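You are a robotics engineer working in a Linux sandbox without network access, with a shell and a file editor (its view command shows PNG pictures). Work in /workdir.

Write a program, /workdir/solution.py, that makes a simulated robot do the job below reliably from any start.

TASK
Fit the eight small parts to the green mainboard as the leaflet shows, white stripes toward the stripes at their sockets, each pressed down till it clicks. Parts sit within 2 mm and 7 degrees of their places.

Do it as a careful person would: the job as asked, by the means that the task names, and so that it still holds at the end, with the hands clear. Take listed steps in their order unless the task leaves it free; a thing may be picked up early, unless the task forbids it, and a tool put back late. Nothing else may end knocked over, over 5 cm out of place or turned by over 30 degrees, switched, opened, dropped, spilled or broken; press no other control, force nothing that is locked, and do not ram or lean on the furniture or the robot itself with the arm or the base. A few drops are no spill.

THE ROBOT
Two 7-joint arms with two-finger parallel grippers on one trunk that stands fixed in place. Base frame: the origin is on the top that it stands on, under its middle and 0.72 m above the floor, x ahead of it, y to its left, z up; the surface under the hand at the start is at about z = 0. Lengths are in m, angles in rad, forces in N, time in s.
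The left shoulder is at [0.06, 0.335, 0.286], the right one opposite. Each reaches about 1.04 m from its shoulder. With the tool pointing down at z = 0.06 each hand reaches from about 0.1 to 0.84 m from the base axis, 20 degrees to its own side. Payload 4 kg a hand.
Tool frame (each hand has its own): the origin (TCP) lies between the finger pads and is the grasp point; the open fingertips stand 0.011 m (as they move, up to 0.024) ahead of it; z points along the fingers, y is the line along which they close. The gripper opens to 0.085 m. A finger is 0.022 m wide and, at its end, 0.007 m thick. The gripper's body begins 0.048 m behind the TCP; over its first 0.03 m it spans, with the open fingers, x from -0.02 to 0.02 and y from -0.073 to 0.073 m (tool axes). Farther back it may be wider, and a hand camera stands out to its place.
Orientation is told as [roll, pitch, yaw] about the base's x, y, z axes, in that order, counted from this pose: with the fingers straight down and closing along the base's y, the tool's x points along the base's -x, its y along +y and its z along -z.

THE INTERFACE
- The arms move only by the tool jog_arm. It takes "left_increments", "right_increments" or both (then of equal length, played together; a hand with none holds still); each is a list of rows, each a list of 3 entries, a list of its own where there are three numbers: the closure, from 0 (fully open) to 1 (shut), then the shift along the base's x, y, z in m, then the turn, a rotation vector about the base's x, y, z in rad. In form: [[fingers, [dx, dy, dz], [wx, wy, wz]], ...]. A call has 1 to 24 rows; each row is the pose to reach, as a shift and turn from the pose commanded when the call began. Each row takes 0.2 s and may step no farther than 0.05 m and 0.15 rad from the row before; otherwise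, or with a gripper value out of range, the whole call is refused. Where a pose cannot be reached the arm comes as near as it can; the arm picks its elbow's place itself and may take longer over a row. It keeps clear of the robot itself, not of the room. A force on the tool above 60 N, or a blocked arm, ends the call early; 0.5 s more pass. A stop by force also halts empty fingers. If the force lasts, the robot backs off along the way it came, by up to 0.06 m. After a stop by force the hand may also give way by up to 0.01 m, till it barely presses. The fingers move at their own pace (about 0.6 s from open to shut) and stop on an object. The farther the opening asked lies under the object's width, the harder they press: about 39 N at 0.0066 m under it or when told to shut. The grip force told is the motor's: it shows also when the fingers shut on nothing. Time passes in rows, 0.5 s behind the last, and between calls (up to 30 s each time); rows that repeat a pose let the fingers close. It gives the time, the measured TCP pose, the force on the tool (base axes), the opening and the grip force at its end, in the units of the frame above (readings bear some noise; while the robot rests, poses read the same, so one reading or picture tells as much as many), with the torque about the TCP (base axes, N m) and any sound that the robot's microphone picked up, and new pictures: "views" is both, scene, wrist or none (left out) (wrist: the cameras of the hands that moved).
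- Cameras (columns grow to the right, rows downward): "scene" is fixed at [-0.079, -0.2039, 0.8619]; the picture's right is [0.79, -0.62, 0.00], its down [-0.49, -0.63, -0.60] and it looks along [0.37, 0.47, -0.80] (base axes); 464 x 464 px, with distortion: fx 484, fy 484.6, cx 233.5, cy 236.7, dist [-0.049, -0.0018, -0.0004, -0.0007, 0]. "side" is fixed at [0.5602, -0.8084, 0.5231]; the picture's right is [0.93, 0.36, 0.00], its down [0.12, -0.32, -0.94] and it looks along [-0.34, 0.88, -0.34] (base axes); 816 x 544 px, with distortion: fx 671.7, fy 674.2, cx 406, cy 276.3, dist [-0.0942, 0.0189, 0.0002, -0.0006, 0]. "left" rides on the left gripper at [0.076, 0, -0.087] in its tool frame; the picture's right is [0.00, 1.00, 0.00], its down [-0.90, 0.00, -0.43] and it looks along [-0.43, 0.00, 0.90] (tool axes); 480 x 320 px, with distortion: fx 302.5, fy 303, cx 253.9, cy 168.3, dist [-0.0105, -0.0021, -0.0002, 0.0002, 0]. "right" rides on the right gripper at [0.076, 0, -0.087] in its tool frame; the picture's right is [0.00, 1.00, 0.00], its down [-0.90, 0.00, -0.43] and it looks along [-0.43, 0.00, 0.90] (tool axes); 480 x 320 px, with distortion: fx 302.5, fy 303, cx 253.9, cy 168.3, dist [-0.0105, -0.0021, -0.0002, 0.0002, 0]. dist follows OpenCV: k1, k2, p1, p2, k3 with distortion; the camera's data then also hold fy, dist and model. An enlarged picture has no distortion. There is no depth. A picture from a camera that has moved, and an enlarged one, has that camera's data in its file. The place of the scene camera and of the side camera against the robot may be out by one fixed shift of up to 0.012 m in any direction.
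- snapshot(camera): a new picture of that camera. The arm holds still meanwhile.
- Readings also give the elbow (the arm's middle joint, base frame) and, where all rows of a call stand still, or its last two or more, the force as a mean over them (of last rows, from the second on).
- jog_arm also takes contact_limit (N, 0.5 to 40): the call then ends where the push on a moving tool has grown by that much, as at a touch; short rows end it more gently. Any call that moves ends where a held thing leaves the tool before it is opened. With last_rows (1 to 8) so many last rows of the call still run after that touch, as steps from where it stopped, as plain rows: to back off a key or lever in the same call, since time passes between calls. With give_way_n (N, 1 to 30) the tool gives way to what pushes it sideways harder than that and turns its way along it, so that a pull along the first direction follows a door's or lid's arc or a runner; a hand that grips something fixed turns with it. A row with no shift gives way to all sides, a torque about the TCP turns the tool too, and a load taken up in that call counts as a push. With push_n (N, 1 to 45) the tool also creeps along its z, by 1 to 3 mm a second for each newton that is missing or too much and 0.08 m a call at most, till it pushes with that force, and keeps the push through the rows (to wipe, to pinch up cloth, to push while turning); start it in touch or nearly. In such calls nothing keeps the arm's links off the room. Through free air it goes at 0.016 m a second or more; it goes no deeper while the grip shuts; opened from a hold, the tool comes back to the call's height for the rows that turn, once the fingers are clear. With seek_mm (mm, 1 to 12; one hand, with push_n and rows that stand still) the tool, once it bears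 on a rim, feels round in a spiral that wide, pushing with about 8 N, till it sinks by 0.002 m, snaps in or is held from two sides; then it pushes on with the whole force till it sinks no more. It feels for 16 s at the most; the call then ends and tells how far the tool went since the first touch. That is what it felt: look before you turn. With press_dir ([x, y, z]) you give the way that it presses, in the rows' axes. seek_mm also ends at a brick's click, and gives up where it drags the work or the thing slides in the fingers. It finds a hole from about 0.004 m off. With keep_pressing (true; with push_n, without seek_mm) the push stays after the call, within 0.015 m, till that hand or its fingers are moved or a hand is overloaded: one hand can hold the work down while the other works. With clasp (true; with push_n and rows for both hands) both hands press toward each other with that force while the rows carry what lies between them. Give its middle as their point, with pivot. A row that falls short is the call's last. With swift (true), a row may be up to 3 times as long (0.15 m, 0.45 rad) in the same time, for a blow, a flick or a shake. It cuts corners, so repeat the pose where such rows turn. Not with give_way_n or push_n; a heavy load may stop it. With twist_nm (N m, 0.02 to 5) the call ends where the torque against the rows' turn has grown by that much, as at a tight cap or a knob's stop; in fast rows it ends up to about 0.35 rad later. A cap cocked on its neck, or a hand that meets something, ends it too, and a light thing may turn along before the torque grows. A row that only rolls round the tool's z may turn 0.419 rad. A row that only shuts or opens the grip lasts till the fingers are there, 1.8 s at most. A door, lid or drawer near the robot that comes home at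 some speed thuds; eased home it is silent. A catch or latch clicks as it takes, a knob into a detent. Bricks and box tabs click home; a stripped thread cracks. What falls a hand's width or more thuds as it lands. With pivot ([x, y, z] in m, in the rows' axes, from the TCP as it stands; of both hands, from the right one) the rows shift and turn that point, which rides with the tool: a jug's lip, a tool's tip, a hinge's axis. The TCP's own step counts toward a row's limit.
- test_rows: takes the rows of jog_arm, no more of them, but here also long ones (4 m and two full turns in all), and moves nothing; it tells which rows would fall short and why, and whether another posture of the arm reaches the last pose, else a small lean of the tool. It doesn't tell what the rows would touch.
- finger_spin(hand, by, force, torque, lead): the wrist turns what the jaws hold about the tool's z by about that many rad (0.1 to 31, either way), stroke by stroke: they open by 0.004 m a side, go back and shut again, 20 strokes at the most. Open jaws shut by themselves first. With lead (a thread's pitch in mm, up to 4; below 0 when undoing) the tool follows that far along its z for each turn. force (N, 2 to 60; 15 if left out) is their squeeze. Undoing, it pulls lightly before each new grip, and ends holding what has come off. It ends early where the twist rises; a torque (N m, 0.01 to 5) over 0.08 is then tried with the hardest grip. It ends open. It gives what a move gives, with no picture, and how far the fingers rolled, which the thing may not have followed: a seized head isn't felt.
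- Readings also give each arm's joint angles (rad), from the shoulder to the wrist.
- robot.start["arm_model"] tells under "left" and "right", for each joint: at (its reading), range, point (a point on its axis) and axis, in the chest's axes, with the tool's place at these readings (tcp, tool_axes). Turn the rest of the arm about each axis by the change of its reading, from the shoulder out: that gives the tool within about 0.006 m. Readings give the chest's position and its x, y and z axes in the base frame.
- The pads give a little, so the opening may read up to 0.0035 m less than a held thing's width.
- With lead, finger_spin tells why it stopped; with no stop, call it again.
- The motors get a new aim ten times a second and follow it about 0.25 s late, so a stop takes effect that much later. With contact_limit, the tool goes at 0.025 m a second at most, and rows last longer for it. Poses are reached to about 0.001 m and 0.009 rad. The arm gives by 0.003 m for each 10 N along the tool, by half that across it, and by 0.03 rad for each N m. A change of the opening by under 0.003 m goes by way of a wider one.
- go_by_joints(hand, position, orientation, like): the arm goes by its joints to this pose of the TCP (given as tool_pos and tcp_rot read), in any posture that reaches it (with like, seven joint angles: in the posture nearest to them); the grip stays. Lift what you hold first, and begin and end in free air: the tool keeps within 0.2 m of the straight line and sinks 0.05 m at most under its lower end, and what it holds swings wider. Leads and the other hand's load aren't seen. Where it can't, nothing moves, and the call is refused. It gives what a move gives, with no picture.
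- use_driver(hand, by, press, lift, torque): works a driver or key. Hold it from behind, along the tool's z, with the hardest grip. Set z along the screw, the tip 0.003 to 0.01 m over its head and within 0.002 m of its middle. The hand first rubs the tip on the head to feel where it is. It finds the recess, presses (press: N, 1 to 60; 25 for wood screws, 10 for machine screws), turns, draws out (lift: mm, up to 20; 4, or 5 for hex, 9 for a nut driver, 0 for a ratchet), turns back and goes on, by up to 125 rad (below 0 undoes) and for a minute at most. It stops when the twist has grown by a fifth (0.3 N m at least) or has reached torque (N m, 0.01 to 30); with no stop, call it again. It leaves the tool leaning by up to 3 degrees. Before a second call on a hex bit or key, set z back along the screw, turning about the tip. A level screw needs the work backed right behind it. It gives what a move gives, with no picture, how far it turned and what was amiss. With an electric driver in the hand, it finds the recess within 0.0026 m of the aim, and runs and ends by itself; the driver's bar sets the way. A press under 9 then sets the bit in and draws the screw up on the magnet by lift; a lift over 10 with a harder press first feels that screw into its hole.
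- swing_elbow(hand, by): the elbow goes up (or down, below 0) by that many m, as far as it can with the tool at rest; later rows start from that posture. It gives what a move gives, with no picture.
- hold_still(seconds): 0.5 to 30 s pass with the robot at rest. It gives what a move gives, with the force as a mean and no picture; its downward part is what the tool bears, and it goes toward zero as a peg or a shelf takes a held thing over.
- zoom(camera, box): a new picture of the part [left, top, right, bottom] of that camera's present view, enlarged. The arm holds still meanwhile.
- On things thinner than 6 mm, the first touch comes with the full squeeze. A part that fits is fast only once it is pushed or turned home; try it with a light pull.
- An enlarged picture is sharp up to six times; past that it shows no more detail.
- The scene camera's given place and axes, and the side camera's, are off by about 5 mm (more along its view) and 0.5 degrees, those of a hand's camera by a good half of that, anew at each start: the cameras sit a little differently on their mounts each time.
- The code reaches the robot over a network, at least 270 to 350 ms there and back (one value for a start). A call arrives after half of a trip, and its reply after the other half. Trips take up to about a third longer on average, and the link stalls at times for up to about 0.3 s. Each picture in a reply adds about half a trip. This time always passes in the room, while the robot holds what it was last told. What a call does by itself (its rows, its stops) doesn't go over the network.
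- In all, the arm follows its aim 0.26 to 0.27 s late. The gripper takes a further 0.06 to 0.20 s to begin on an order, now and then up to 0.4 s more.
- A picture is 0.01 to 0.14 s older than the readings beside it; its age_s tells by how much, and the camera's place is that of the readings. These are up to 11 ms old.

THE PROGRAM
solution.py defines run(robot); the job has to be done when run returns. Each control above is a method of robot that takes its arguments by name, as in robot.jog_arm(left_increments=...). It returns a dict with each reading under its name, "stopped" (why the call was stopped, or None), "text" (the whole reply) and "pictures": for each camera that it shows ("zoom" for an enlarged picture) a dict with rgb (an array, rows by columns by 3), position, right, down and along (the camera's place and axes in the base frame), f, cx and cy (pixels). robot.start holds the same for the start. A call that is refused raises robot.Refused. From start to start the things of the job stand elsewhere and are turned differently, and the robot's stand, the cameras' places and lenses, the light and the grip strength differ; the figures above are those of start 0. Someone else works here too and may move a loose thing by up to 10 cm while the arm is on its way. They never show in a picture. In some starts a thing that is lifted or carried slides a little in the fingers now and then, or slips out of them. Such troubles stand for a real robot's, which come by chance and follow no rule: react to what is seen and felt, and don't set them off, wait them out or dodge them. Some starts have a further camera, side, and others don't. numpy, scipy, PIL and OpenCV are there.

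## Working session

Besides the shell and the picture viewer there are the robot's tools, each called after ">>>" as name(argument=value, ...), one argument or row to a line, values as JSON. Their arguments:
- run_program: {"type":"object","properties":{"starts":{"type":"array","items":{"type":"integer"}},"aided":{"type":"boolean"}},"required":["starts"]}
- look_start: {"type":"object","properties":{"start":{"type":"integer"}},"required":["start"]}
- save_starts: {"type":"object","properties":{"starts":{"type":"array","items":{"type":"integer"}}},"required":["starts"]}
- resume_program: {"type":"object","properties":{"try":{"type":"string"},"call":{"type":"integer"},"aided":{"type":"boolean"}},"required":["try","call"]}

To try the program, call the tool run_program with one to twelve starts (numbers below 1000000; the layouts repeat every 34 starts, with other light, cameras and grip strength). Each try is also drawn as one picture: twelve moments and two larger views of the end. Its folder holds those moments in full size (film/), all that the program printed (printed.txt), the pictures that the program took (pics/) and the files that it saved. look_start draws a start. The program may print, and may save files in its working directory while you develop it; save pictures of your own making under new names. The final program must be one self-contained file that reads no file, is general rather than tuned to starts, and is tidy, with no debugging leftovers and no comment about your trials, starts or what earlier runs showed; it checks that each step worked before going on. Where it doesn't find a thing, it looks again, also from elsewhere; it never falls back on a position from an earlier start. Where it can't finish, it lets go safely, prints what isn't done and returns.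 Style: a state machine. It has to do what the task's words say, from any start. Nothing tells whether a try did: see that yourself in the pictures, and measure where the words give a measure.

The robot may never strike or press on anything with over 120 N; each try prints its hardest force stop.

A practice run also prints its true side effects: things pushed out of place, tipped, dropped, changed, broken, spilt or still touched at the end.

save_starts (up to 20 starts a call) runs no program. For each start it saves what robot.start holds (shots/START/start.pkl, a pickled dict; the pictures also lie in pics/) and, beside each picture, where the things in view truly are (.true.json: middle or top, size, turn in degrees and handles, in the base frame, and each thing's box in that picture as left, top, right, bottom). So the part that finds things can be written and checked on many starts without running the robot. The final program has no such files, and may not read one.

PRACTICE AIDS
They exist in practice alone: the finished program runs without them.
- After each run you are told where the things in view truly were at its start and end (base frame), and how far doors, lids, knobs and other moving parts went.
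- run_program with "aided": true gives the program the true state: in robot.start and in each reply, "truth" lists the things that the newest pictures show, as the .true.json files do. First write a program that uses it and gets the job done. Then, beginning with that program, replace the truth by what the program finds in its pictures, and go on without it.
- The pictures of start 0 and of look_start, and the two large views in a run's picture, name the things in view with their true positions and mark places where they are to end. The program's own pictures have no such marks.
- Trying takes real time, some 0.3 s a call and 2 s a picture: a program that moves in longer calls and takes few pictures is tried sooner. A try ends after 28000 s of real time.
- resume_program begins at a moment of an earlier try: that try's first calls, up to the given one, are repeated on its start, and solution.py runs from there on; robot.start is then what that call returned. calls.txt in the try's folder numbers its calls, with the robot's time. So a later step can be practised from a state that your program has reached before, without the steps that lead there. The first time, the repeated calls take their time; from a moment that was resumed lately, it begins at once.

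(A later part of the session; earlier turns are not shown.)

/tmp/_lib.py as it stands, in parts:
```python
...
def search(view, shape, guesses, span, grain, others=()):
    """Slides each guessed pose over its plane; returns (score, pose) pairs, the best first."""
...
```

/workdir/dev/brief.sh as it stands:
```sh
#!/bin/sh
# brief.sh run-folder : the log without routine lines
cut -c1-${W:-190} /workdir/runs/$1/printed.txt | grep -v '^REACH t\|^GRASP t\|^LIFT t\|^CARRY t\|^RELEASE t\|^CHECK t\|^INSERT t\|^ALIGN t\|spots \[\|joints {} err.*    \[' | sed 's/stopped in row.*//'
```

```bash
cd /workdir; for s in 2 28; do echo "=== $s"; dev/brief.sh 011_start$s | awk '/plan_transfer.*fuse/{p=1} p' | grep -v 'locate_part.*a 0.[4-9]\|^CHOOSE t\|^SET_DOWN t\|truth' | cut -c1-175 | head -90; done
```

```text
=== 2
    plan_transfer [0.2s] flat fuse left socket 5 cost 4.8 (0, 320, 1) tilt 47/40 tip [ 0.   6.  10.2] goal [226.7 321.9  19.6] yaw -90.0 tilt 0.1
      t416.1 jog {'contact_limit': 5} err [ 2.8 -2.3  6.8] rot 0.004 F [-0.3, 0.5, -1.2] w 0.028    
      t417.2 jog {'contact_limit': 6} err [ 2.5 -1.9  5.2] rot 0.003 F [-0.4, 0.1, -0.5] w 0.028    
      t418.3 jog {'contact_limit': 6} err [ 1.9 -1.4  3.9] rot 0.002 F [-0.8, -0.5, -0.3] w 0.028    
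      t419.5 jog {'contact_limit': 6} err [ 3.4 -2.6  7.2] rot 0.004 F [0.2, -0.7, 0.2] w 0.028    
      t422.6 jog {'contact_limit': 3} err [-0.6  0.9  0.6] rot 0.000 F [0.4, -0.9, 0.4] w 0.028   
    locate_held [0.0s] #49 d [0.66 0.26 0.21] rot [-0.008 -0.004  0.009] a 0.60 | c [149.  362.6  65.2] .7] yaw 46.1 tilt 86.8 prior c [149.3 362.   64.9]
      REFUSED left [0.054, 0.791, -0.567, 2.325, 0.529, 1.079, 2.756] [0.028, 0.628, -0.0, 1.967, -0.009, 1.239, -0.028] [-1.382, -0.014, 0.417, 1.014, 0.003, 1.696, 2.314] a 
      t435.2 joints {} err [-0.2  0.1 -0.4] rot 0.003 F [-0.8, -0.8, -0.1] w 0.0   stopped (left hand): the held thing left the tool; the commanded pose is now the measured  [
CARRY: a move was stopped: stopped (left hand): the held thing left the tool; the commanded pose is now the measured one
RECOVER t435.2 cpu124
SURVEY t436.9 cpu124
    plan_transfer [2.7s] flat fuse left socket None cost 9.8 (0, 310, 1) tilt 37/37 tip [0. 5. 1.] goal [145.2 154.9   1.7] yaw 90.0 tilt 87.1
    locate_part [7.4s] #54 fuse holder at [219. 375.  12.] [0.018000000000000002, 0.026] -> c [214.3 372.9  26.2] 19.8] yaw -89.9 tilt 5.1 a 0.23
    plan_transfer [8.9s] flat fuse left socket None cost 25.7 (0, 310, 1) tilt 37/37 tip [0. 5. 1.] goal [247.9 123.2   1.7] yaw 135.0 tilt 87.1
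      t485.7 jog {'contact_limit': 3} err [-0.1 -0.   0.2] rot 0.004 F [-0.2, -0.4, 0.9] w 0.0273   
    locate_held [0.1s] #58 d [-0.03  0.   -0.02] rot [ 0.002 -0.01  -0.002] a 0.64 | c [194.8 369.2  70.6] .1] yaw 77.4 tilt 86.6 prior c [194.8 369.2  70.6]
    locate_held [0.0s] #59 d [ 0.07  0.03 -0.14] rot [ 0.    -0.009 -0.   ] a 0.63 | c [272.5 147.   70.9] 3] yaw 135.0 tilt 86.8 prior c [272.5 147.   70.7]
      t503.0 jog {'contact_limit': 2} err [0.1 0.4 2.4] rot 0.006 F [0.2, 0.2, 0.8] w 0.0183   
    plan_transfer [19.4s] flat fuse left socket None cost 24.0 (0, 270, 1) tilt 3/3 tip [ 0.  -0.9 12.2] goal [397.9  48.1   1.7] yaw 135.0 tilt 87.1
    locate_held [0.0s] #62 d [ 0.32 -0.13 -0.09] rot [ 0.002 -0.008 -0.002] a 0.65 | c [253.6 128.6  78.7] 2] yaw 135.1 tilt 86.8 prior c [253.7 128.9  78.7]
    locate_held [0.0s] #63 d [ 0.04  0.04 -0.04] rot [ 0.001 -0.002 -0.   ] a 0.69 | c [403.6  53.2  78.9] 4] yaw 135.0 tilt 87.0 prior c [403.7  53.2  78.8]
      t560.5 jog {'contact_limit': 2} err [-0.1  0.7  1.9] rot 0.003 F [-0.7, 0.0, 1.1] w 0.0192   
    plan_transfer [15.0s] flat fuse left socket None cost 22.9 (0, 270, 1) tilt 3/3 tip [ 0.  -0.9 12.2] goal [397.9  48.1   1.7] yaw 135.0 tilt 87.1
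      t591.8 jog {'contact_limit': 3} err [-0.2  0.2 -0.2] rot 0.001 F [-0.1, 0.2, 0.4] w 0.0283   
    locate_held [0.1s] #66 d [-0.24 -0.13 -0.34] rot [ 0.001  0.005 -0.001] a 0.69 | c [403.1  53.2  79.3] 9] yaw 135.6 tilt 87.4 prior c [402.8  53.1  78.9]
    locate_held [0.1s] #67 d [ 0.11  0.   -0.11] rot [ 0.001 -0.002 -0.003] a 0.70 | c [403.4  53.3  80.5]  ] yaw 135.2 tilt 87.3 prior c [403.4  53.4  80.4]
      t606.8 jog {'contact_limit': 2} err [-0.   0.1  2.2] rot 0.006 F [0.7, -0.6, 0.0] w 0.0193   
    plan_transfer [16.2s] flat fuse left socket None cost 22.9 (0, 270, 1) tilt 3/3 tip [ 0.  -0.9 12.2] goal [397.9  48.1   1.7] yaw 135.0 tilt 87.1
    locate_held [0.0s] #70 d [0.08 0.09 0.26] rot [-0.002 -0.005  0.002] a 0.68 | c [403.5  53.1  79.5]  ] yaw 134.8 tilt 86.9 prior c [403.6  53.1  79.7]
    locate_held [0.1s] #71 d [-0.21  0.02  0.33] rot [-0.002 -0.01   0.003] a 0.69 | c [403.4  53.6  78.3] 7] yaw 134.7 tilt 86.3 prior c [403.2  53.4  78.6]
      t654.3 jog {'contact_limit': 2} err [-0.2 -0.3  1.4] rot 0.002 F [0.7, 0.0, 1.0] w 0.0191   
    plan_transfer [16.6s] flat fuse left socket None cost 22.9 (0, 270, 1) tilt 3/3 tip [ 0.  -0.9 12.2] goal [397.9  48.1   1.7] yaw 135.0 tilt 87.1
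    locate_held [0.1s] #74 d [-0.18  0.09  0.08] rot [-0.003 -0.009  0.004] a 0.69 | c [402.   53.   79.4] 8] yaw 134.5 tilt 86.8 prior c [402.   52.8  79.4]
    locate_held [0.1s] #75 d [-0.15  0.06  0.29] rot [-0.002 -0.016  0.002] a 0.70 | c [403.7  54.   78.4] 7] yaw 134.9 tilt 85.9 prior c [403.6  53.9  78.7]
      t702.3 jog {'contact_limit': 2} err [-0.2  0.2  1.6] rot 0.004 F [0.4, 0.0, 0.6] w 0.0192   
    plan_transfer [15.2s] flat fuse left socket None cost 22.9 (0, 270, 1) tilt 3/3 tip [ 0.  -0.9 12.2] goal [397.9  48.1   1.7] yaw 135.0 tilt 87.1
    locate_held [0.1s] #78 d [-0.01 -0.12 -0.23] rot [ 0.003 -0.005 -0.004] a 0.69 | c [402.4  53.1  79.4] 9] yaw 134.9 tilt 87.0 prior c [402.3  53.2  79.1]
    locate_held [0.0s] #79 d [ 0.15 -0.03 -0.2 ] rot [-0.001  0.002 -0.001] a 0.70 | c [402.8  52.4  80.8] 3] yaw 135.0 tilt 87.1 prior c [402.9  52.5  80.6]
      t748.5 jog {'contact_limit': 2} err [0.1 0.6 2.7] rot 0.002 F [0.1, -0.3, 0.5] w 0.0192   
    plan_transfer [16.3s] flat fuse left socket None cost 22.9 (0, 270, 1) tilt 3/3 tip [ 0.  -0.9 12.2] goal [397.9  48.1   1.7] yaw 135.0 tilt 87.1
    locate_held [0.0s] #82 d [ 0.02 -0.09  0.15] rot [ 0.002 -0.012 -0.002] a 0.69 | c [404.1  54.7  79.2] 6] yaw 135.3 tilt 86.6 prior c [404.1  54.8  79.3]
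    locate_held [0.1s] #83 d [-0.07  0.01  0.13] rot [ 0.001 -0.008 -0.001] a 0.70 | c [403.8  53.4  78.8] 2] yaw 134.8 tilt 86.7 prior c [403.8  53.4  78.9]
      t795.8 jog {'contact_limit': 2} err [0.2 0.2 1.7] rot 0.003 F [-0.6, 1.0, 0.5] w 0.0193   
    plan_transfer [10.2s] flat fuse left socket None cost 22.9 (0, 270, 1) tilt 3/3 tip [ 0.  -0.9 12.2] goal [397.9  48.1   1.7] yaw 135.0 tilt 87.1
    locate_held [0.0s] #86 d [-0.33  0.21  0.47] rot [-0.006 -0.009  0.006] a 0.65 | c [403.8  54.2  78.6]  ] yaw 135.0 tilt 86.6 prior c [403.7  53.8  79. ]
    locate_held [0.0s] #87 d [-0.12 -0.02  0.2 ] rot [-0.005 -0.01   0.006] a 0.67 | c [403.4  54.   79.2] 6] yaw 134.6 tilt 86.6 prior c [403.3  53.9  79.4]
      t836.3 jog {'contact_limit': 2} err [ 0.  -0.   1.4] rot 0.003 F [0.0, 0.0, -0.3] w 0.0192   
    plan_transfer [13.8s] flat fuse left socket None cost 22.9 (0, 270, 1) tilt 3/3 tip [ 0.  -0.9 12.2] goal [397.9  48.1   1.7] yaw 135.0 tilt 87.1
    locate_held [0.0s] #90 d [-0.19  0.23  0.55] rot [-0.004 -0.001  0.005] a 0.63 | c [402.8  54.   76.9] 5] yaw 134.7 tilt 87.3 prior c [402.8  53.6  77.4]
    locate_held [0.1s] #91 d [-0.1  -0.02  0.25] rot [-0.004 -0.008  0.005] a 0.65 | c [403.2  53.7  78.6]  ] yaw 134.4 tilt 86.8 prior c [403.1  53.7  78.8]
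      t881.2 jog {'contact_limit': 2} err [ 0.3 -0.3  1.1] rot 0.005 F [0.6, 0.7, 0.8] w 0.019   
    plan_transfer [15.6s] flat fuse left socket None cost 22.9 (0, 270, 1) tilt 3/3 tip [ 0.  -0.9 12.2] goal [397.9  48.1   1.7] yaw 135.0 tilt 87.1
      t912.6 jog {'contact_limit': 3} err [-0.3  0.2 -0.3] rot 0.003 F [0.4, -0.3, 0.2] w 0.0284   
    locate_held [0.0s] #94 d [ 0.15  0.   -0.16] rot [-0.002  0.     0.004] a 0.69 | c [403.9  52.8  80.4]  ] yaw 133.9 tilt 87.3 prior c [404.   52.9  80.2]
    locate_held [0.1s] #95 d [ 0.15 -0.01 -0.2 ] rot [-0.001  0.003  0.002] a 0.69 | c [403.1  53.5  80.2] 8] yaw 134.6 tilt 87.5 prior c [403.2  53.6  80. ]
      t927.8 jog {'contact_limit': 2} err [-0.4  0.2  2.5] rot 0.007 F [1.0, 0.6, -0.3] w 0.0192   
    plan_transfer [16.4s] flat fuse left socket None cost 22.9 (0, 270, 1) tilt 3/3 tip [ 0.  -0.9 12.2] goal [397.9  48.1   1.7] yaw 135.0 tilt 87.1
    locate_held [0.1s] #98 d [-0.27 -0.16 -0.52] rot [ 0.002  0.005 -0.004] a 0.69 | c [401.5  53.5  79.9] 4] yaw 134.9 tilt 87.4 prior c [401.2  53.4  79.3]
    locate_held [0.0s] #99 d [ 0.16  0.01 -0.16] rot [ 0.    -0.006 -0.002] a 0.70 | c [403.6  53.1  80.9] 4] yaw 135.4 tilt 87.1 prior c [403.7  53.2  80.8]
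      t975.2 jog {'contact_limit': 2} err [-0.4  0.5  2.8] rot 0.002 F [0.0, 0.6, 0.0] w 0.019   
    plan_transfer [17.0s] flat fuse left socket None cost 22.9 (0, 270, 1) tilt 3/3 tip [ 0.  -0.9 12.2] goal [397.9  48.1   1.7] yaw 135.0 tilt 87.1
    locate_held [0.0s] #102 d [-0.54 -0.01 -0.16] rot [ 0.001 -0.008  0.002] a 0.69 | c [401.9  53.3  79.6] 1] yaw 135.0 tilt 86.6 prior c [401.5  52.9  79.4]
    locate_held [0.1s] #103 d [-0.07  0.04  0.18] rot [ 0.002 -0.009  0.001] a 0.69 | c [403.3  53.1  79.2] 6] yaw 134.8 tilt 86.6 prior c [403.3  53.1  79.3]
      t1024.1 jog {'contact_limit': 2} err [-0.3  0.7  1.8] rot 0.004 F [0.1, 0.3, 0.1] w 0.0193   
    plan_transfer [17.5s] flat fuse left socket None cost 22.9 (0, 270, 1) tilt 3/3 tip [ 0.  -0.9 12.2] goal [397.9  48.1   1.7] yaw 135.0 tilt 87.1
    locate_held [0.0s] #106 d [ 0.31 -0.09 -0.09] rot [-0.001 -0.008  0.001] a 0.70 | c [403.8  53.9  79.7] 2] yaw 135.5 tilt 86.6 prior c [404.   54.2  79.6]
    locate_held [0.1s] #107 d [ 0.17 -0.   -0.2 ] rot [-0.001 -0.007  0.001] a 0.69 | c [403.2  53.4  79.5]  ] yaw 135.0 tilt 86.7 prior c [403.3  53.6  79.3]
      t1073.4 jog {'contact_limit': 2} err [0.4 0.4 2. ] rot 0.006 F [0.4, -1.4, -0.2] w 0.0194   
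    plan_transfer [16.0s] flat fuse left socket None cost 22.9 (0, 270, 1) tilt 3/3 tip [ 0.  -0.9 12.2] goal [397.9  48.1   1.7] yaw 135.0 tilt 87.1
    locate_held [0.1s] #110 d [-0.17  0.23  0.59] rot [-0.005  0.002  0.007] a 0.65 | c [404.6  54.4  78.3] 7] yaw 134.7 tilt 86.9 prior c [404.7  54.1  78.8]
    locate_held [0.1s] #111 d [-0.16  0.02  0.34] rot [-0.006 -0.017  0.006] a 0.68 | c [402.8  53.5  78.8] 1] yaw 134.4 tilt 85.9 prior c [402.7  53.4  79.2]
      t1121.0 jog {'contact_limit': 2} err [-0.   0.   1.2] rot 0.005 F [0.7, -0.2, 0.8] w 0.0192   
    plan_transfer [14.4s] flat fuse left socket None cost 22.9 (0, 270, 1) tilt 3/3 tip [ 0.  -0.9 12.2] goal [397.9  48.1   1.7] yaw 135.0 tilt 87.1
      t1152.7 jog {'contact_limit': 3} err [ 0.3 -0.3 -0. ] rot 0.003 F [-0.1, -0.4, 1.5] w 0.0284   
    locate_held [0.0s] #114 d [ 0.36 -0.14  0.55] rot [ 0.005  0.002 -0.006] a 0.67 | c [402.   50.9  79.2] 7] yaw 134.1 tilt 87.2 prior c [402.1  51.3  79.7]
    locate_held [0.1s] #115 d [-0.1   0.03  0.22] rot [ 0.004 -0.011 -0.002] a 0.69 | c [403.3  53.1  78.7] 1] yaw 135.0 tilt 86.6 prior c [403.2  52.9  78.9]
      t1168.5 jog {'contact_limit': 2} err [-0.3 -0.   1.6] rot 0.001 F [-1.2, 0.0, 1.0] w 0.0194   
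    plan_transfer [13.8s] flat fuse left socket None cost 22.9 (0, 270, 1) tilt 3/3 tip [ 0.  -0.9 12.2] goal [397.9  48.1   1.7] yaw 135.0 tilt 87.1
    locate_held [0.1s] #118 d [ 0.12 -0.11 -0.31] rot [ 0.001  0.002 -0.002] a 0.69 | c [403.1  52.3  79.1] 7] yaw 135.7 tilt 87.2 prior c [403.1  52.5  78.8]
    locate_held [0.0s] #119 d [ 0.17 -0.02 -0.23] rot [ 0.001  0.002 -0.002] a 0.69 | c [402.6  52.5  80.3] 8] yaw 135.3 tilt 87.3 prior c [402.7  52.6  80. ]
      t1213.6 jog {'contact_limit': 2} err [0.3 0.9 2.6] rot 0.005 F [0.0, -0.2, -0.3] w 0.019   
FINISH t1217.7 cpu414
Not fitted: flat fuse, motor connector, power connector
=== 28
    plan_transfer [7.0s] flat fuse right socket None cost 9.9 (2, 270, 1) tilt 3/3 tip [-10.1  -0.8   9.5] goal [122.5 112.6   1.7] yaw 44.5 tilt 87.0
      t766.6 jog {} err [0.6 2.  3.8] rot 0.007 F [0.3, 0.0, 3.8] w 0.0001    
GRASP: the fingers did not close on the flat fuse as planned
RECOVER t766.6 cpu388
      t768.9 jog {} err [0.6 1.9 4. ] rot 0.006 F [0.2, -0.2, 0.3] w 0.0229    
    plan_transfer [15.7s] flat fuse right socket None cost 10.0 (2, 270, -1) tilt 3/3 tip [-12.1  -0.8   9.5] goal [360.   -2.8   1.7] yaw -135.5 tilt 87.3
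    locate_part [10.6s] #86 fuse holder at [299. 202.  12.] [0.018000000000000002, 0.026] -> c [308.  195.3  31. ]  24.5] yaw 89.7 tilt 4.2 a 0.29
    plan_transfer [14.7s] flat fuse right socket None cost 10.3 (2, 270, -1) tilt 3/3 tip [-12.1  -0.8   9.5] goal [360.   -2.8   1.7] yaw -135.5 tilt 87.3
    locate_part [9.8s] #89 fuse holder at [299. 184.  12.] [0.018000000000000002, 0.026] -> c [316.  196.3  39.5] 39.5] yaw 88.7 tilt 89.5 a 0.26
    locate_part [7.1s] #90 fuse holder at [273. 201.  12.] [0.018000000000000002, 0.026] -> c [308.  195.4  30.5] 7. ] yaw 88.9 tilt 177.3 a 0.20
      t858.9 jog {} err [0.7 1.9 4.6] rot 0.004 F [0.1, 1.3, 5.4] w 0.0    
GRASP: the fingers did not close on the flat fuse as planned
RECOVER t858.9 cpu450
      t861.3 jog {} err [0.7 1.8 4.8] rot 0.002 F [-0.4, -0.1, 0.9] w 0.0227    
    plan_transfer [14.5s] flat fuse right socket None cost 10.7 (2, 260, 1) tilt 10/10 tip [-12.1   0.8   9.5] goal [122.5 112.6   1.7] yaw 44.5 tilt 87.0
    locate_part [8.2s] #93 fuse holder at [310. 296.  12.] [0.0, np.float64(0.006)] -> c [302.5 296.1   6.1]  -0.4] yaw -0.6 tilt 0.5 a 0.12
    locate_part [7.6s] #94 fuse holder at [265. 243.  12.] [0.018000000000000002, 0.026] -> c [278.6 247.4  39.9] 40. ] yaw -0.8 tilt 91.4 a 0.23
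    plan_transfer [15.6s] flat fuse right socket None cost 10.6 (2, 260, 1) tilt 10/10 tip [-12.1   0.8   9.5] goal [122.5 112.6   1.7] yaw 44.5 tilt 87.0
    locate_part [7.7s] #97 fuse holder at [261. 225.  12.] [0.018000000000000002, 0.026] -> c [278.6 227.6  34. ] 3.6] yaw 178.5 tilt 86.0 a 0.32
    plan_transfer [14.8s] flat fuse right socket None cost 10.8 (2, 260, 1) tilt 10/10 tip [-12.1   0.8   9.5] goal [122.5 112.6   1.7] yaw 44.5 tilt 87.0
    locate_part [9.5s] #100 fuse holder at [307. 236.  12.] [0.018000000000000002, 0.026] -> c [287.9 252.8  33.7] 0.2] yaw 89.6 tilt 176.0 a 0.31
    plan_transfer [13.1s] flat fuse right socket None cost 10.6 (2, 260, 1) tilt 10/10 tip [-12.1   0.8   9.5] goal [122.5 112.6   1.7] yaw 44.5 tilt 87.0
    locate_part [6.8s] #103 fuse holder at [261. 225.  12.] [0.018000000000000002, 0.026] -> c [278.8 227.6  33.3] 33.8] yaw -1.3 tilt 93.9 a 0.31
    plan_transfer [13.4s] flat fuse right socket None cost 10.6 (2, 260, 1) tilt 10/10 tip [-12.1   0.8   9.5] goal [122.5 112.6   1.7] yaw 44.5 tilt 87.0
GRASP: the fingers did not close on the flat fuse as planned
RECOVER t1017.9 cpu571
    plan_transfer [12.3s] flat fuse right socket None cost 10.7 (2, 260, -1) tilt 10/10 tip [-12.1   0.8   9.5] goal [122.5 112.6   1.7] yaw 44.5 tilt 87.0
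    locate_part [9.2s] #108 fuse holder at [301. 230.  12.] [0.018000000000000002, 0.026] -> c [301.2 229.9  32.9]  26.4] yaw 87.4 tilt 4.4 a 0.24
    plan_transfer [12.9s] flat fuse right socket None cost 10.7 (2, 260, -1) tilt 10/10 tip [-12.1   0.8   9.5] goal [122.5 112.6   1.7] yaw 44.5 tilt 87.0
GRASP: the fingers did not close on the flat fuse as planned
RECOVER t1083.8 cpu609
    plan_transfer [13.0s] flat fuse right socket None cost 11.1 (2, 270, 1) tilt 3/3 tip [-12.1  -0.8   9.5] goal [122.5 112.6   1.7] yaw 44.5 tilt 87.0
    plan_transfer [13.6s] flat fuse right socket None cost 10.8 (2, 270, 1) tilt 3/3 tip [-12.1  -0.8   9.5] goal [122.5 112.6   1.7] yaw 44.5 tilt 87.0
    locate_held [0.0s] #115 d [ 0.11 -0.03 -0.42] rot [-0.002 -0.018  0.007] a 0.66 | c [329.4 212.5  79. ] 5] yaw 156.1 tilt 87.1 prior c [329.6 212.5  78.6]
    locate_held [0.0s] #116 d [-0.06 -0.02  0.1 ] rot [-0.003 -0.004  0.006] a 0.75 | c [127.6 107.5  80.1] .6] yaw 43.9 tilt 86.9 prior c [127.6 107.5  80.2]
      t1162.7 jog {'contact_limit': 2} err [0.  0.4 2.8] rot 0.004 F [0.6, -0.5, 0.9] w 0.0188   
    plan_transfer [0.5s] flat fuse right socket 5 cost 4.0 (0, 330, 1) tilt 57/30 tip [0.  7.2 9.1] goal [227.1 222.   19.7] yaw -90.5 tilt 0.2
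      t1189.8 jog {'contact_limit': 3} err [0.4 0.1 1.3] rot 0.003 F [-1.1, 0.4, 0.3] w 0.0278   
    locate_held [0.0s] #119 d [ 0.25 -0.13  0.17] rot [ 0.003 -0.002 -0.005] a 0.65 | c [151.1  82.7  60.2] .7] yaw 45.1 tilt 86.9 prior c [151.4  82.6  60.1]
      t1205.0 joints {} err [-7.9 -8.7 -5.1] rot 0.191 F [-1.0, 1.0, 0.7] w 0.0   stopped (right hand): the held thing left the tool; the commanded pose is now the measured [ 
CARRY: a move was stopped: stopped (right hand): the held thing left the tool; the commanded pose is now the measured one
RECOVER t1205.0 cpu644
SURVEY t1206.6 cpu644
    plan_transfer [6.0s] flat fuse right socket None cost 8.2 (0, 280, -1) tilt 7/7 tip [0.  0.2 4.3] goal [122.5 112.6   1.7] yaw 44.5 tilt 87.0
FINISH t1239.8 cpu663
Not fitted: flat fuse, motor connector, power connector
```

```bash
cd /workdir; grep -h "^[A-Z_]*: \|REFUSED" runs/011_start*/printed.txt | cut -c1-330 | sort | uniq -c | sort -rn; grep -c "^[A-Z_]*: " runs/011_start*/printed.txt; grep -h calibrate_mount runs/011_start*/printed.txt | cut -c1-150; grep -h -B1 "seated?" runs/011_start*/printed.txt | grep truth | sed 's/.*, \([0-9]*\))\]/\1/' | sort -n | uniq -c
```

```text
      6 CALIBRATE: the views of the board do not agree
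      4 REACH: the relay is no longer where it was
      4 GRASP: the fingers did not close on the flat fuse as planned
      2 CARRY: a move was stopped: stopped (right hand): the held thing left the tool; the commanded pose is now the measured one
      1 SURVEY: there is no free route
      1 REACH: the processor module is no longer where it was
      1 REACH: the driver module is no longer where it was
      1 LIFT: the power connector seems to be the other way round
      1 GRASP: the fingers did not close on the processor module as planned
      1 GRASP: the fingers did not close on the driver module as planned
      1 CHOOSE: no way was found to take the relay
      1 CARRY: a move was stopped: stopped (left hand): the held thing left the tool; the commanded pose is now the measured one
      1       REFUSED left [0.817, 0.586, -0.271, 1.908, -1.852, -0.429, -0.147] [0.44, 0.477, -0.113, 1.841, -1.11, 0.424, -0.176] [-1.471, -0.012, 0.328, 1.012, 0.003, 1.696, 2.316] a move was refused: it found no way there; nothing moved
      1       REFUSED left [0.054, 0.791, -0.567, 2.325, 0.529, 1.079, 2.756] [0.028, 0.628, -0.0, 1.967, -0.009, 1.239, -0.028] [-1.382, -0.014, 0.417, 1.014, 0.003, 1.696, 2.314] a move was refused: it found no way there; nothing moved
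runs/011_start1/printed.txt:0
runs/011_start16/printed.txt:1
runs/011_start18/printed.txt:2
runs/011_start2/printed.txt:1
runs/011_start23/printed.txt:8
runs/011_start28/printed.txt:8
runs/011_start33/printed.txt:2
runs/011_start5/printed.txt:2
    calibrate_mount [0.1s] mount [ 0.5 -3.3  0.5] [-0.4 -0.   4. ] board [305.1 255.1  -0.2] yaw -90.1 tilt 0.2 scatter 1.3
    calibrate_mount [0.2s] mount [ 0.7  0.6 -5. ] [ 0.9 -3.4  3.3] board [304.8 254.9  -0.1] yaw -90.2 tilt 0.1 scatter 1.5
    calibrate_mount [0.1s] mount [ 0.7  1.  -5.8] [-1.5 -1.   9.8] board [205.3 354.5  -0.1] yaw -90.3 tilt 0.1 scatter 2.5
    calibrate_mount [0.2s] mount [ 0.2 -2.  -3.9] [-8.6 -0.6 -0.8] board [204.8 354.9  -0.5] yaw -90.1 tilt 0.2 scatter 1.5
    calibrate_mount [0.1s] mount [-0.5  2.7  4.8] [-4.5 -4.8 14.4] board [254.8 204.7  -0.2] yaw -90.8 tilt 0.1 scatter 1.6
    calibrate_mount [0.1s] mount [-0.4  0.1  3.4] [-2.2 -1.9  1.8] board [254.9 205.2  -0.3] yaw -90.0 tilt 0.2 scatter 3.9
    calibrate_mount [0.1s] mount [-0.  -0.8  5.2] [ 0.8  1.2 -0.2] board [254.7 304.9  -0.4] yaw -90.0 tilt 0.1 scatter 1.4
    calibrate_mount [0.1s] mount [ 0.4 -3.5 -2.7] [ 1.8 -1.2  3.9] board [205.  354.8  -0. ] yaw -90.2 tilt 0.0 scatter 1.6
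    calibrate_mount [0.2s] mount [ 0.9  3.4 -3.6] [-4.3 -3.4 -5.1] board [206.9 354.7  -0.3] yaw -89.5 tilt 0.1 scatter 16.0
    calibrate_mount [0.1s] mount [ 2.4  3.2 -4.6] [-2.4 -8.3  4.3] board [205.8 354.8  -0.3] yaw -90.4 tilt 0.0 scatter 16.4
    calibrate_mount [0.2s] mount [ 2.6  2.9 -4.7] [-2.9 -8.6  5.4] board [205.8 354.8  -0.2] yaw -90.5 tilt 0.1 scatter 17.1
    calibrate_mount [0.2s] mount [ 1.6  3.2 -6. ] [-3.1 -3.3  0.7] board [205.5 355.1  -0.2] yaw -90.1 tilt 0.1 scatter 20.2
    calibrate_mount [0.3s] mount [ 0.9  4.9 -6.3] [ 1.6  0.5 -0.3] board [205.8 354.8   0.2] yaw -89.9 tilt 0.1 scatter 25.4
    calibrate_mount [0.2s] mount [ 1.9  4.1 -6.4] [-0.4 -4.1  3.5] board [205.4 354.8  -0.2] yaw -90.2 tilt 0.1 scatter 21.3
    calibrate_mount [0.3s] mount [ 0.2  4.3 -6.4] [1.  2.  1.7] board [205.5 354.9   0.1] yaw -90.1 tilt 0.1 scatter 1.4
    calibrate_mount [0.1s] mount [ 3.4 -2.7 -2.1] [-5.6 -3.   6.9] board [255.1 204.8  -0.2] yaw -90.5 tilt 0.2 scatter 1.3
    calibrate_mount [0.1s] mount [ 0.4 -1.7 -2.5] [ 1.  -0.3  2.5] board [205.3 554.9  -0.4] yaw -89.8 tilt 0.1 scatter 1.2
    calibrate_mount [0.1s] mount [-0.1  2.3 -0.1] [ 1.  -1.2  9.7] board [205.   55.1  -0.1] yaw -90.5 tilt 0.2 scatter 2.5
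    calibrate_mount [0.2s] mount [-1.2 -2.7  1.4] [-3.5 -2.3  9.6] board [205.1  55.2   0. ] yaw -90.5 tilt 0.1 scatter 4.6
     26 0
     25 1
      3 2
      3 3
      1 5
```

```bash
cd /workdir; python3 - <<'E'
import re,glob,numpy as np
for f in sorted(glob.glob('runs/01[01]_*/printed.txt')):
    plan=''
    for l in open(f):
        if 'plan_transfer' in l: plan=l.strip()[20:90]
        m=re.search(r'locate_held.*?#(\d+) d \[(.*?)\] rot \[(.*?)\] a ([\d.]+)',l)
        if m:
            d=np.array(m[2].split(),float); r=np.array(m[3].split(),float)
            if np.linalg.norm(d)>1.6 or np.linalg.norm(r)>0.035 or float(m[4])<0.38: print(f[5:17],m[1],d,r,m[4],plan)
        if re.match(r'[A-Z_]+: ',l) and 'CALIB' not in l: print('  >>',f[5:17],l.strip()[:75],'|',plan)
E
```

```text
010_start22/ 50 [-0.02  0.01  0.01] [-0.001 -0.002  0.002] 0.30  flat fuse right socket None cost 11.2 (2, 250, 1) tilt 20/20 tip [ 4.
  >> 010_start4/p CARRY: a move was stopped: stopped (left hand): the held thing left the too |  flat fuse left socket 5 cost 4.8 (0, 320, 1) tilt 47/40 tip [ 0.   6.
010_start9/p 50 [ 1.27 -0.41 -1.36] [-0.003  0.012 -0.002] 0.44  relay right socket 4 cost 2.4 (0, 330, -1) tilt 30/30 tip [ 0.  -3.7 
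  >> 010_start9/p CARRY: a move was refused: it found no way there; nothing moved |  flat fuse left socket 5 cost 4.1 (0, 320, 1) tilt 47/40 tip [ 0.   6.
010_start9/p 72 [-0.09  0.18 -0.36] [-0.002  0.045  0.004] 0.67  flat fuse left socket 5 cost 4.1 (0, 320, -1) tilt 47/40 tip [ 0.   6
  >> 011_start16/ SURVEY: there is no free route | 
011_start16/ 71 [-0.5  -0.01  0.01] [ 0.003  0.037 -0.004] 0.59 ] flat fuse left socket None cost 11.3 (0, 230, 1) tilt 43/43 tip [ 0.
  >> 011_start18/ GRASP: the fingers did not close on the driver module as planned |  driver module right socket 0 cost 2.6 (1, 20, -1) tilt 20/20 tip [ 9.
  >> 011_start18/ REACH: the driver module is no longer where it was |  driver module right socket 0 cost 3.2 (1, 30, -1) tilt 30/30 tip [ 1.
011_start18/ 90 [-0.24  0.03 -0.35] [-0.003  0.     0.003] 0.33  power connector left socket 7 cost 2.7 (1, 40, -1) tilt 40/40 tip [-5
  >> 011_start2/p CARRY: a move was stopped: stopped (left hand): the held thing left the too |  flat fuse left socket 5 cost 4.8 (0, 320, 1) tilt 47/40 tip [ 0.   6.
011_start23/ 55 [-0.64 -0.47 -0.05] [0.018 0.031 0.001] 0.68  driver module left socket 0 cost 2.3 (0, 330, 1) tilt 30/30 tip [ 0. 
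011_start23/ 56 [-0.22  0.03 -0.13] [ 0.005 -0.041  0.001] 0.59  driver module left socket 0 cost 2.3 (0, 330, 1) tilt 30/30 tip [ 0. 
  >> 011_start23/ GRASP: the fingers did not close on the processor module as planned | ] processor module left socket None cost 4.3 (0, 10, -1) tilt 10/10 ti
  >> 011_start23/ REACH: the processor module is no longer where it was | ] processor module left socket None cost 4.3 (0, 0, -1) tilt 0/0 tip [
  >> 011_start28/ REACH: the relay is no longer where it was |  relay right socket 4 cost 1.9 (0, 40, -1) tilt 50/40 tip [ 0.   3.4 1
  >> 011_start28/ REACH: the relay is no longer where it was |  relay right socket 4 cost 0.2 (0, 0, -1) tilt 8/0 tip [ 0.  -0.1 11.5
  >> 011_start28/ REACH: the relay is no longer where it was |  relay right socket 4 cost 0.3 (0, 0, 1) tilt 8/0 tip [ 0.  -0.1 11.5]
  >> 011_start28/ GRASP: the fingers did not close on the flat fuse as planned |  flat fuse right socket None cost 9.9 (2, 270, 1) tilt 3/3 tip [-10.1 
  >> 011_start28/ GRASP: the fingers did not close on the flat fuse as planned | ] flat fuse right socket None cost 10.3 (2, 270, -1) tilt 3/3 tip [-12
  >> 011_start28/ GRASP: the fingers did not close on the flat fuse as planned | ] flat fuse right socket None cost 10.6 (2, 260, 1) tilt 10/10 tip [-1
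  >> 011_start28/ GRASP: the fingers did not close on the flat fuse as planned | ] flat fuse right socket None cost 10.7 (2, 260, -1) tilt 10/10 tip [-
  >> 011_start28/ CARRY: a move was stopped: stopped (right hand): the held thing left the to |  flat fuse right socket 5 cost 4.0 (0, 330, 1) tilt 57/30 tip [0.  7.2
  >> 011_start33/ REACH: the relay is no longer where it was | ] relay left socket None cost 6.0 (1, 230, -1) tilt 50/40 tip [ 2.4  0
  >> 011_start33/ CHOOSE: no way was found to take the relay |  None
011_start33/ 64 [-0.92  0.02  0.12] [ 0.001 -0.057 -0.001] 0.49  motor connector left socket 6 cost 3.1 (0, 330, 1) tilt 30/30 tip [ 0
  >> 011_start5/p CARRY: a move was stopped: stopped (right hand): the held thing left the to |  driver module right socket 0 cost 0.3 (0, 0, 1) tilt 0/0 tip [ 0.   1
011_start5/p 36 [0.44 0.04 2.41] [ 0.002  0.008 -0.002] 0.60  driver module right socket 2 cost 0.3 (0, 0, 1) tilt 0/0 tip [ 0.   1
  >> 011_start5/p LIFT: the power connector seems to be the other way round |  power connector right socket 7 cost 1.2 (1, 0, 1) tilt 0/0 tip [ 0.1 
```

```bash
cd /workdir; dev/brief.sh 011_start23 | awk '/plan_transfer.*relay/{p=1} p' | cut -c1-175 | head -75; dev/brief.sh 011_start18 | grep -B8 -A8 "no free route\|no way was" | cut -c1-170;  dev/brief.sh 011_start33 | grep -B8 -A8 "no free route\|no way was" | cut -c1-170
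```

```text
    plan_transfer [4.8s] relay left socket 4 cost 1.4 (0, 330, 1) tilt 30/30 tip [ 0.  -3.7 17.7] goal [230.4 294.9  19.7] yaw -90.1 tilt 0.1
      truth [('plug-in r', [0.188, 0.126, 0.017], 178.0, 0)]
    locate_part [1.6s] #77 relay at [187. 126.  17.] [0.0] -> c [187.7 127.   16.5]  0. ] yaw 178.4 tilt 0.0 a 0.55
      truth [('plug-in r', [0.188, 0.106, 0.087], 179.0, 0)]
    locate_held [0.0s] #79 d [-0.13 -0.32 -0.63] rot [-0.003 -0.001 -0.004] a 0.58 | c [188.2 106.7  88.1] .5] yaw 178.6 tilt 0.1 prior c [187.9 106.9  87.4]
      truth [('plug-in r', [0.231, 0.294, 0.05], -90.0, 0)]
    locate_held [0.1s] #80 d [ 0.16  0.04 -0.33] rot [-0.003 -0.001 -0.002] a 0.44 | c [230.6 294.6  50.9] .4] yaw -90.0 tilt 0.1 prior c [230.3 294.6  50.7]
      t825.1 jog {'push_n': 25, 'seek_mm': 3} err [  0.7   0.2 -10.2] rot 0.021 F [-0.7, 1.6, 1.2] w 0.0241 snap [0.0006, 0.0001, -0.0063] 
      truth [('plug-in r', [0.23, 0.295, 0.036], -90.0, 1)]
    seated? #81 [-0.4 -0.4  0.3] [0.004 0.003 0.008] a 0.47
CHOOSE t829.4 cpu249
    plan_transfer [0.2s] flat fuse left socket 5 cost 4.5 (0, 320, 1) tilt 47/40 tip [ 0.   6.  10.2] goal [177.4 371.9  20. ] yaw -90.1 tilt 0.1
      truth [('flat fuse', [0.174, 0.703, 0.002], -92.0, 87)]
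    locate_part [0.6s] #82 flat fuse at [174. 703.   2.] [0.0] -> c [174.  703.4   2.1] 1.7] yaw -92.2 tilt 87.1 a 0.63
      t853.4 jog {'contact_limit': 3} err [0.9 0.3 0.7] rot 0.002 F [0.1, -0.1, 1.0] w 0.0272   
      truth [('flat fuse', [0.144, 0.705, 0.066], -91.0, 86)]
    locate_held [0.0s] #84 d [-0.19 -0.36  0.27] rot [ 0.006  0.005 -0.007] a 0.56 | c [143.5 705.3  65.4] 9] yaw -91.6 tilt 87.2 prior c [143.4 705.   65.7]
      truth [('flat fuse', [0.178, 0.372, 0.043], -90.0, 1)]
    locate_held [0.1s] #85 d [-0.05 -0.14  0.05] rot [ 0.001 -0.001 -0.001] a 0.63 | c [176.7 371.9  43. ] .5] yaw -89.9 tilt 0.1 prior c [176.8 371.8  43. ]
      t886.5 jog {'push_n': 25, 'seek_mm': 3} err [  3.6   0.7 -12.7] rot 0.158 F [0.3, -0.9, 2.1] w 0.0193 snap [0.0035, 0.0005, -0.0085] 
      truth [('flat fuse', [0.177, 0.372, 0.029], -90.0, 0)]
    seated? #86 [-0.5  0.2  0.5] [-0.    -0.    -0.001] a 0.68
CHOOSE t890.8 cpu259
    plan_transfer [2.9s] motor connector right socket 6 cost 2.0 (0, 350, 1) tilt 10/10 tip [ 0.   3.2 10. ] goal [175.4 332.9  19.5] yaw -90.1 tilt 0.1
      truth [('motor con', [0.23, 0.209, 0.011], 149.0, 0)]
    locate_part [1.3s] #87 motor connector at [230. 209.  11.] [0.0] -> c [229.8 208.9  10.5]  0. ] yaw 148.4 tilt 0.0 a 0.58
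      truth [('plug-in r', [0.23, 0.295, 0.036], -90.0, 1)]
    locate_part [9.4s] #89 fuse holder at [259. 257.  12.] [0.0, np.float64(0.006)] -> c [249.5 265.8   6.9] 0.4] yaw -179.8 tilt 1.1 a 0.40
CHOOSE t914.7 cpu275
    plan_transfer [3.1s] motor connector right socket 6 cost 1.0 (0, 350, 1) tilt 10/10 tip [ 0.   3.2 10. ] goal [175.4 332.9  19.5] yaw -90.1 tilt 0.1
      truth [('motor con', [0.23, 0.209, 0.011], 149.0, 0)]
    locate_part [1.2s] #90 motor connector at [230. 209.  11.] [0.0] -> c [229.6 209.   10.5] -0. ] yaw 148.4 tilt 0.0 a 0.54
      truth [('motor con', [0.226, 0.202, 0.086], 148.0, 0)]
    locate_held [0.1s] #92 d [-0.3   0.05  0.27] rot [ 0.003  0.006 -0.001] a 0.45 | c [226.3 202.9  86.1] .6] yaw 148.3 tilt 0.3 prior c [226.1 202.5  86.3]
      truth [('motor con', [0.176, 0.333, 0.044], -90.0, 0)]
    locate_held [0.0s] #93 d [-1.08 -0.18  0.87] rot [-0.001 -0.019 -0.002] a 0.47 | c [174.1 333.1  43.2] .7] yaw -89.9 tilt 1.1 prior c [175.3 332.9  43.9]
      t974.0 jog {'push_n': 25, 'seek_mm': 3} err [ -1.3   0.4 -11.3] rot 0.026 F [0.2, 0.6, 1.2] w 0.0206 snap [-0.0013, -0.0001, -0.007] 
      truth [('motor con', [0.175, 0.333, 0.03], -90.0, 1)]
    seated? #94 [-0.3 -0.1  0.1] [ 0.004  0.    -0.001] a 0.73
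CHOOSE t978.1 cpu281
    plan_transfer [2.4s] power connector left socket 7 cost 4.6 (1, 300, -1) tilt 60/60 tip [ 1.8 -0.  19.4] goal [175.4 294.9  19.5] yaw -90.1 tilt 0.1
      truth [('power con', [0.037, 0.404, 0.011], -119.0, 0)]
    locate_part [1.0s] #95 power connector at [ 35. 404.  11.] [0.0] -> c [ 37.1 404.4  10.5] 0. ] yaw -119.3 tilt 0.0 a 0.62
      truth [('power con', [0.052, 0.435, 0.069], -119.0, 0)]
    locate_held [0.1s] #97 d [-0.06 -0.18  0.27] rot [-0.    -0.007 -0.004] a 0.54 | c [ 52.5 435.3  68. ] 4] yaw -119.1 tilt 0.9 prior c [ 52.4 435.6  68.2]
      truth [('power con', [0.175, 0.294, 0.045], -90.0, 1)]
    locate_held [0.1s] #98 d [-0.3   0.03  0.2 ] rot [ 0.    -0.008 -0.001] a 0.49 | c [175.7 294.3  43.6] .1] yaw -90.0 tilt 0.3 prior c [175.7 294.4  44. ]
      t1043.8 jog {'push_n': 25, 'seek_mm': 3} err [ -1.2   0.2 -12.1] rot 0.045 F [-0.5, -0.4, 1.6] w 0.0132 snap [0.0003, 0.0011, -0.006] 
      truth [('power con', [0.175, 0.295, 0.03], -92.0, 3)]
    seated? #99 [-0.6 -0.3 -0.3] [ 0.006 -0.004 -0.014] a 0.72
CHOOSE t1047.6 cpu296
FINISH t1047.6 cpu296
All eight parts are fitted.
      truth [('driver mo', [0.231, 0.611, 0.031], -90.0, 0)]
    locate_part [7.6s] #44 relay at [389. 551.  12.] [0.0] -> c [319.3 575.   12. ] . ] yaw -116.1 tilt 90.0 a 0.41
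      truth [('processor', [0.182, 0.609, 0.03], -90.0, 0)]
    locate_part [11.9s] #45 fuse holder at [143. 651.  12.] [0.0, np.float64(0.006)] -> c [157.8 639.1  20.8] .8] yaw -171.6 tilt 89.9 a 0.24
REACH: the relay is no longer where it was
RECOVER t390.0 cpu185
CHOOSE t424.0 cpu185
    plan_transfer [2.5s] None
CHOOSE: no way was found to take the relay
RECOVER t424.0 cpu187
CHOOSE t424.0 cpu187
SURVEY t424.0 cpu187
      truth [('driver mo', [0.231, 0.535, 0.031], -90.0, 0)]
    locate_part [14.4s] #47 relay at [252. 479.  12.] [0.018000000000000002, 0.026] -> c [261.5 486.   31. ] 0.3] yaw 114.9 tilt 87.4 a 0.22
      truth [('driver mo', [0.231, 0.535, 0.031], -90.0, 0)]
    locate_part [12.2s] #48 relay at [152. 473.  11.] [0.018000000000000002, 0.026] -> c [179.  485.5  33.7] 17.3] yaw -88.8 tilt 6.1 a 0.27
      truth [('plug-in r', [0.262, 0.407, 0.017], 133.0, 0)]
```

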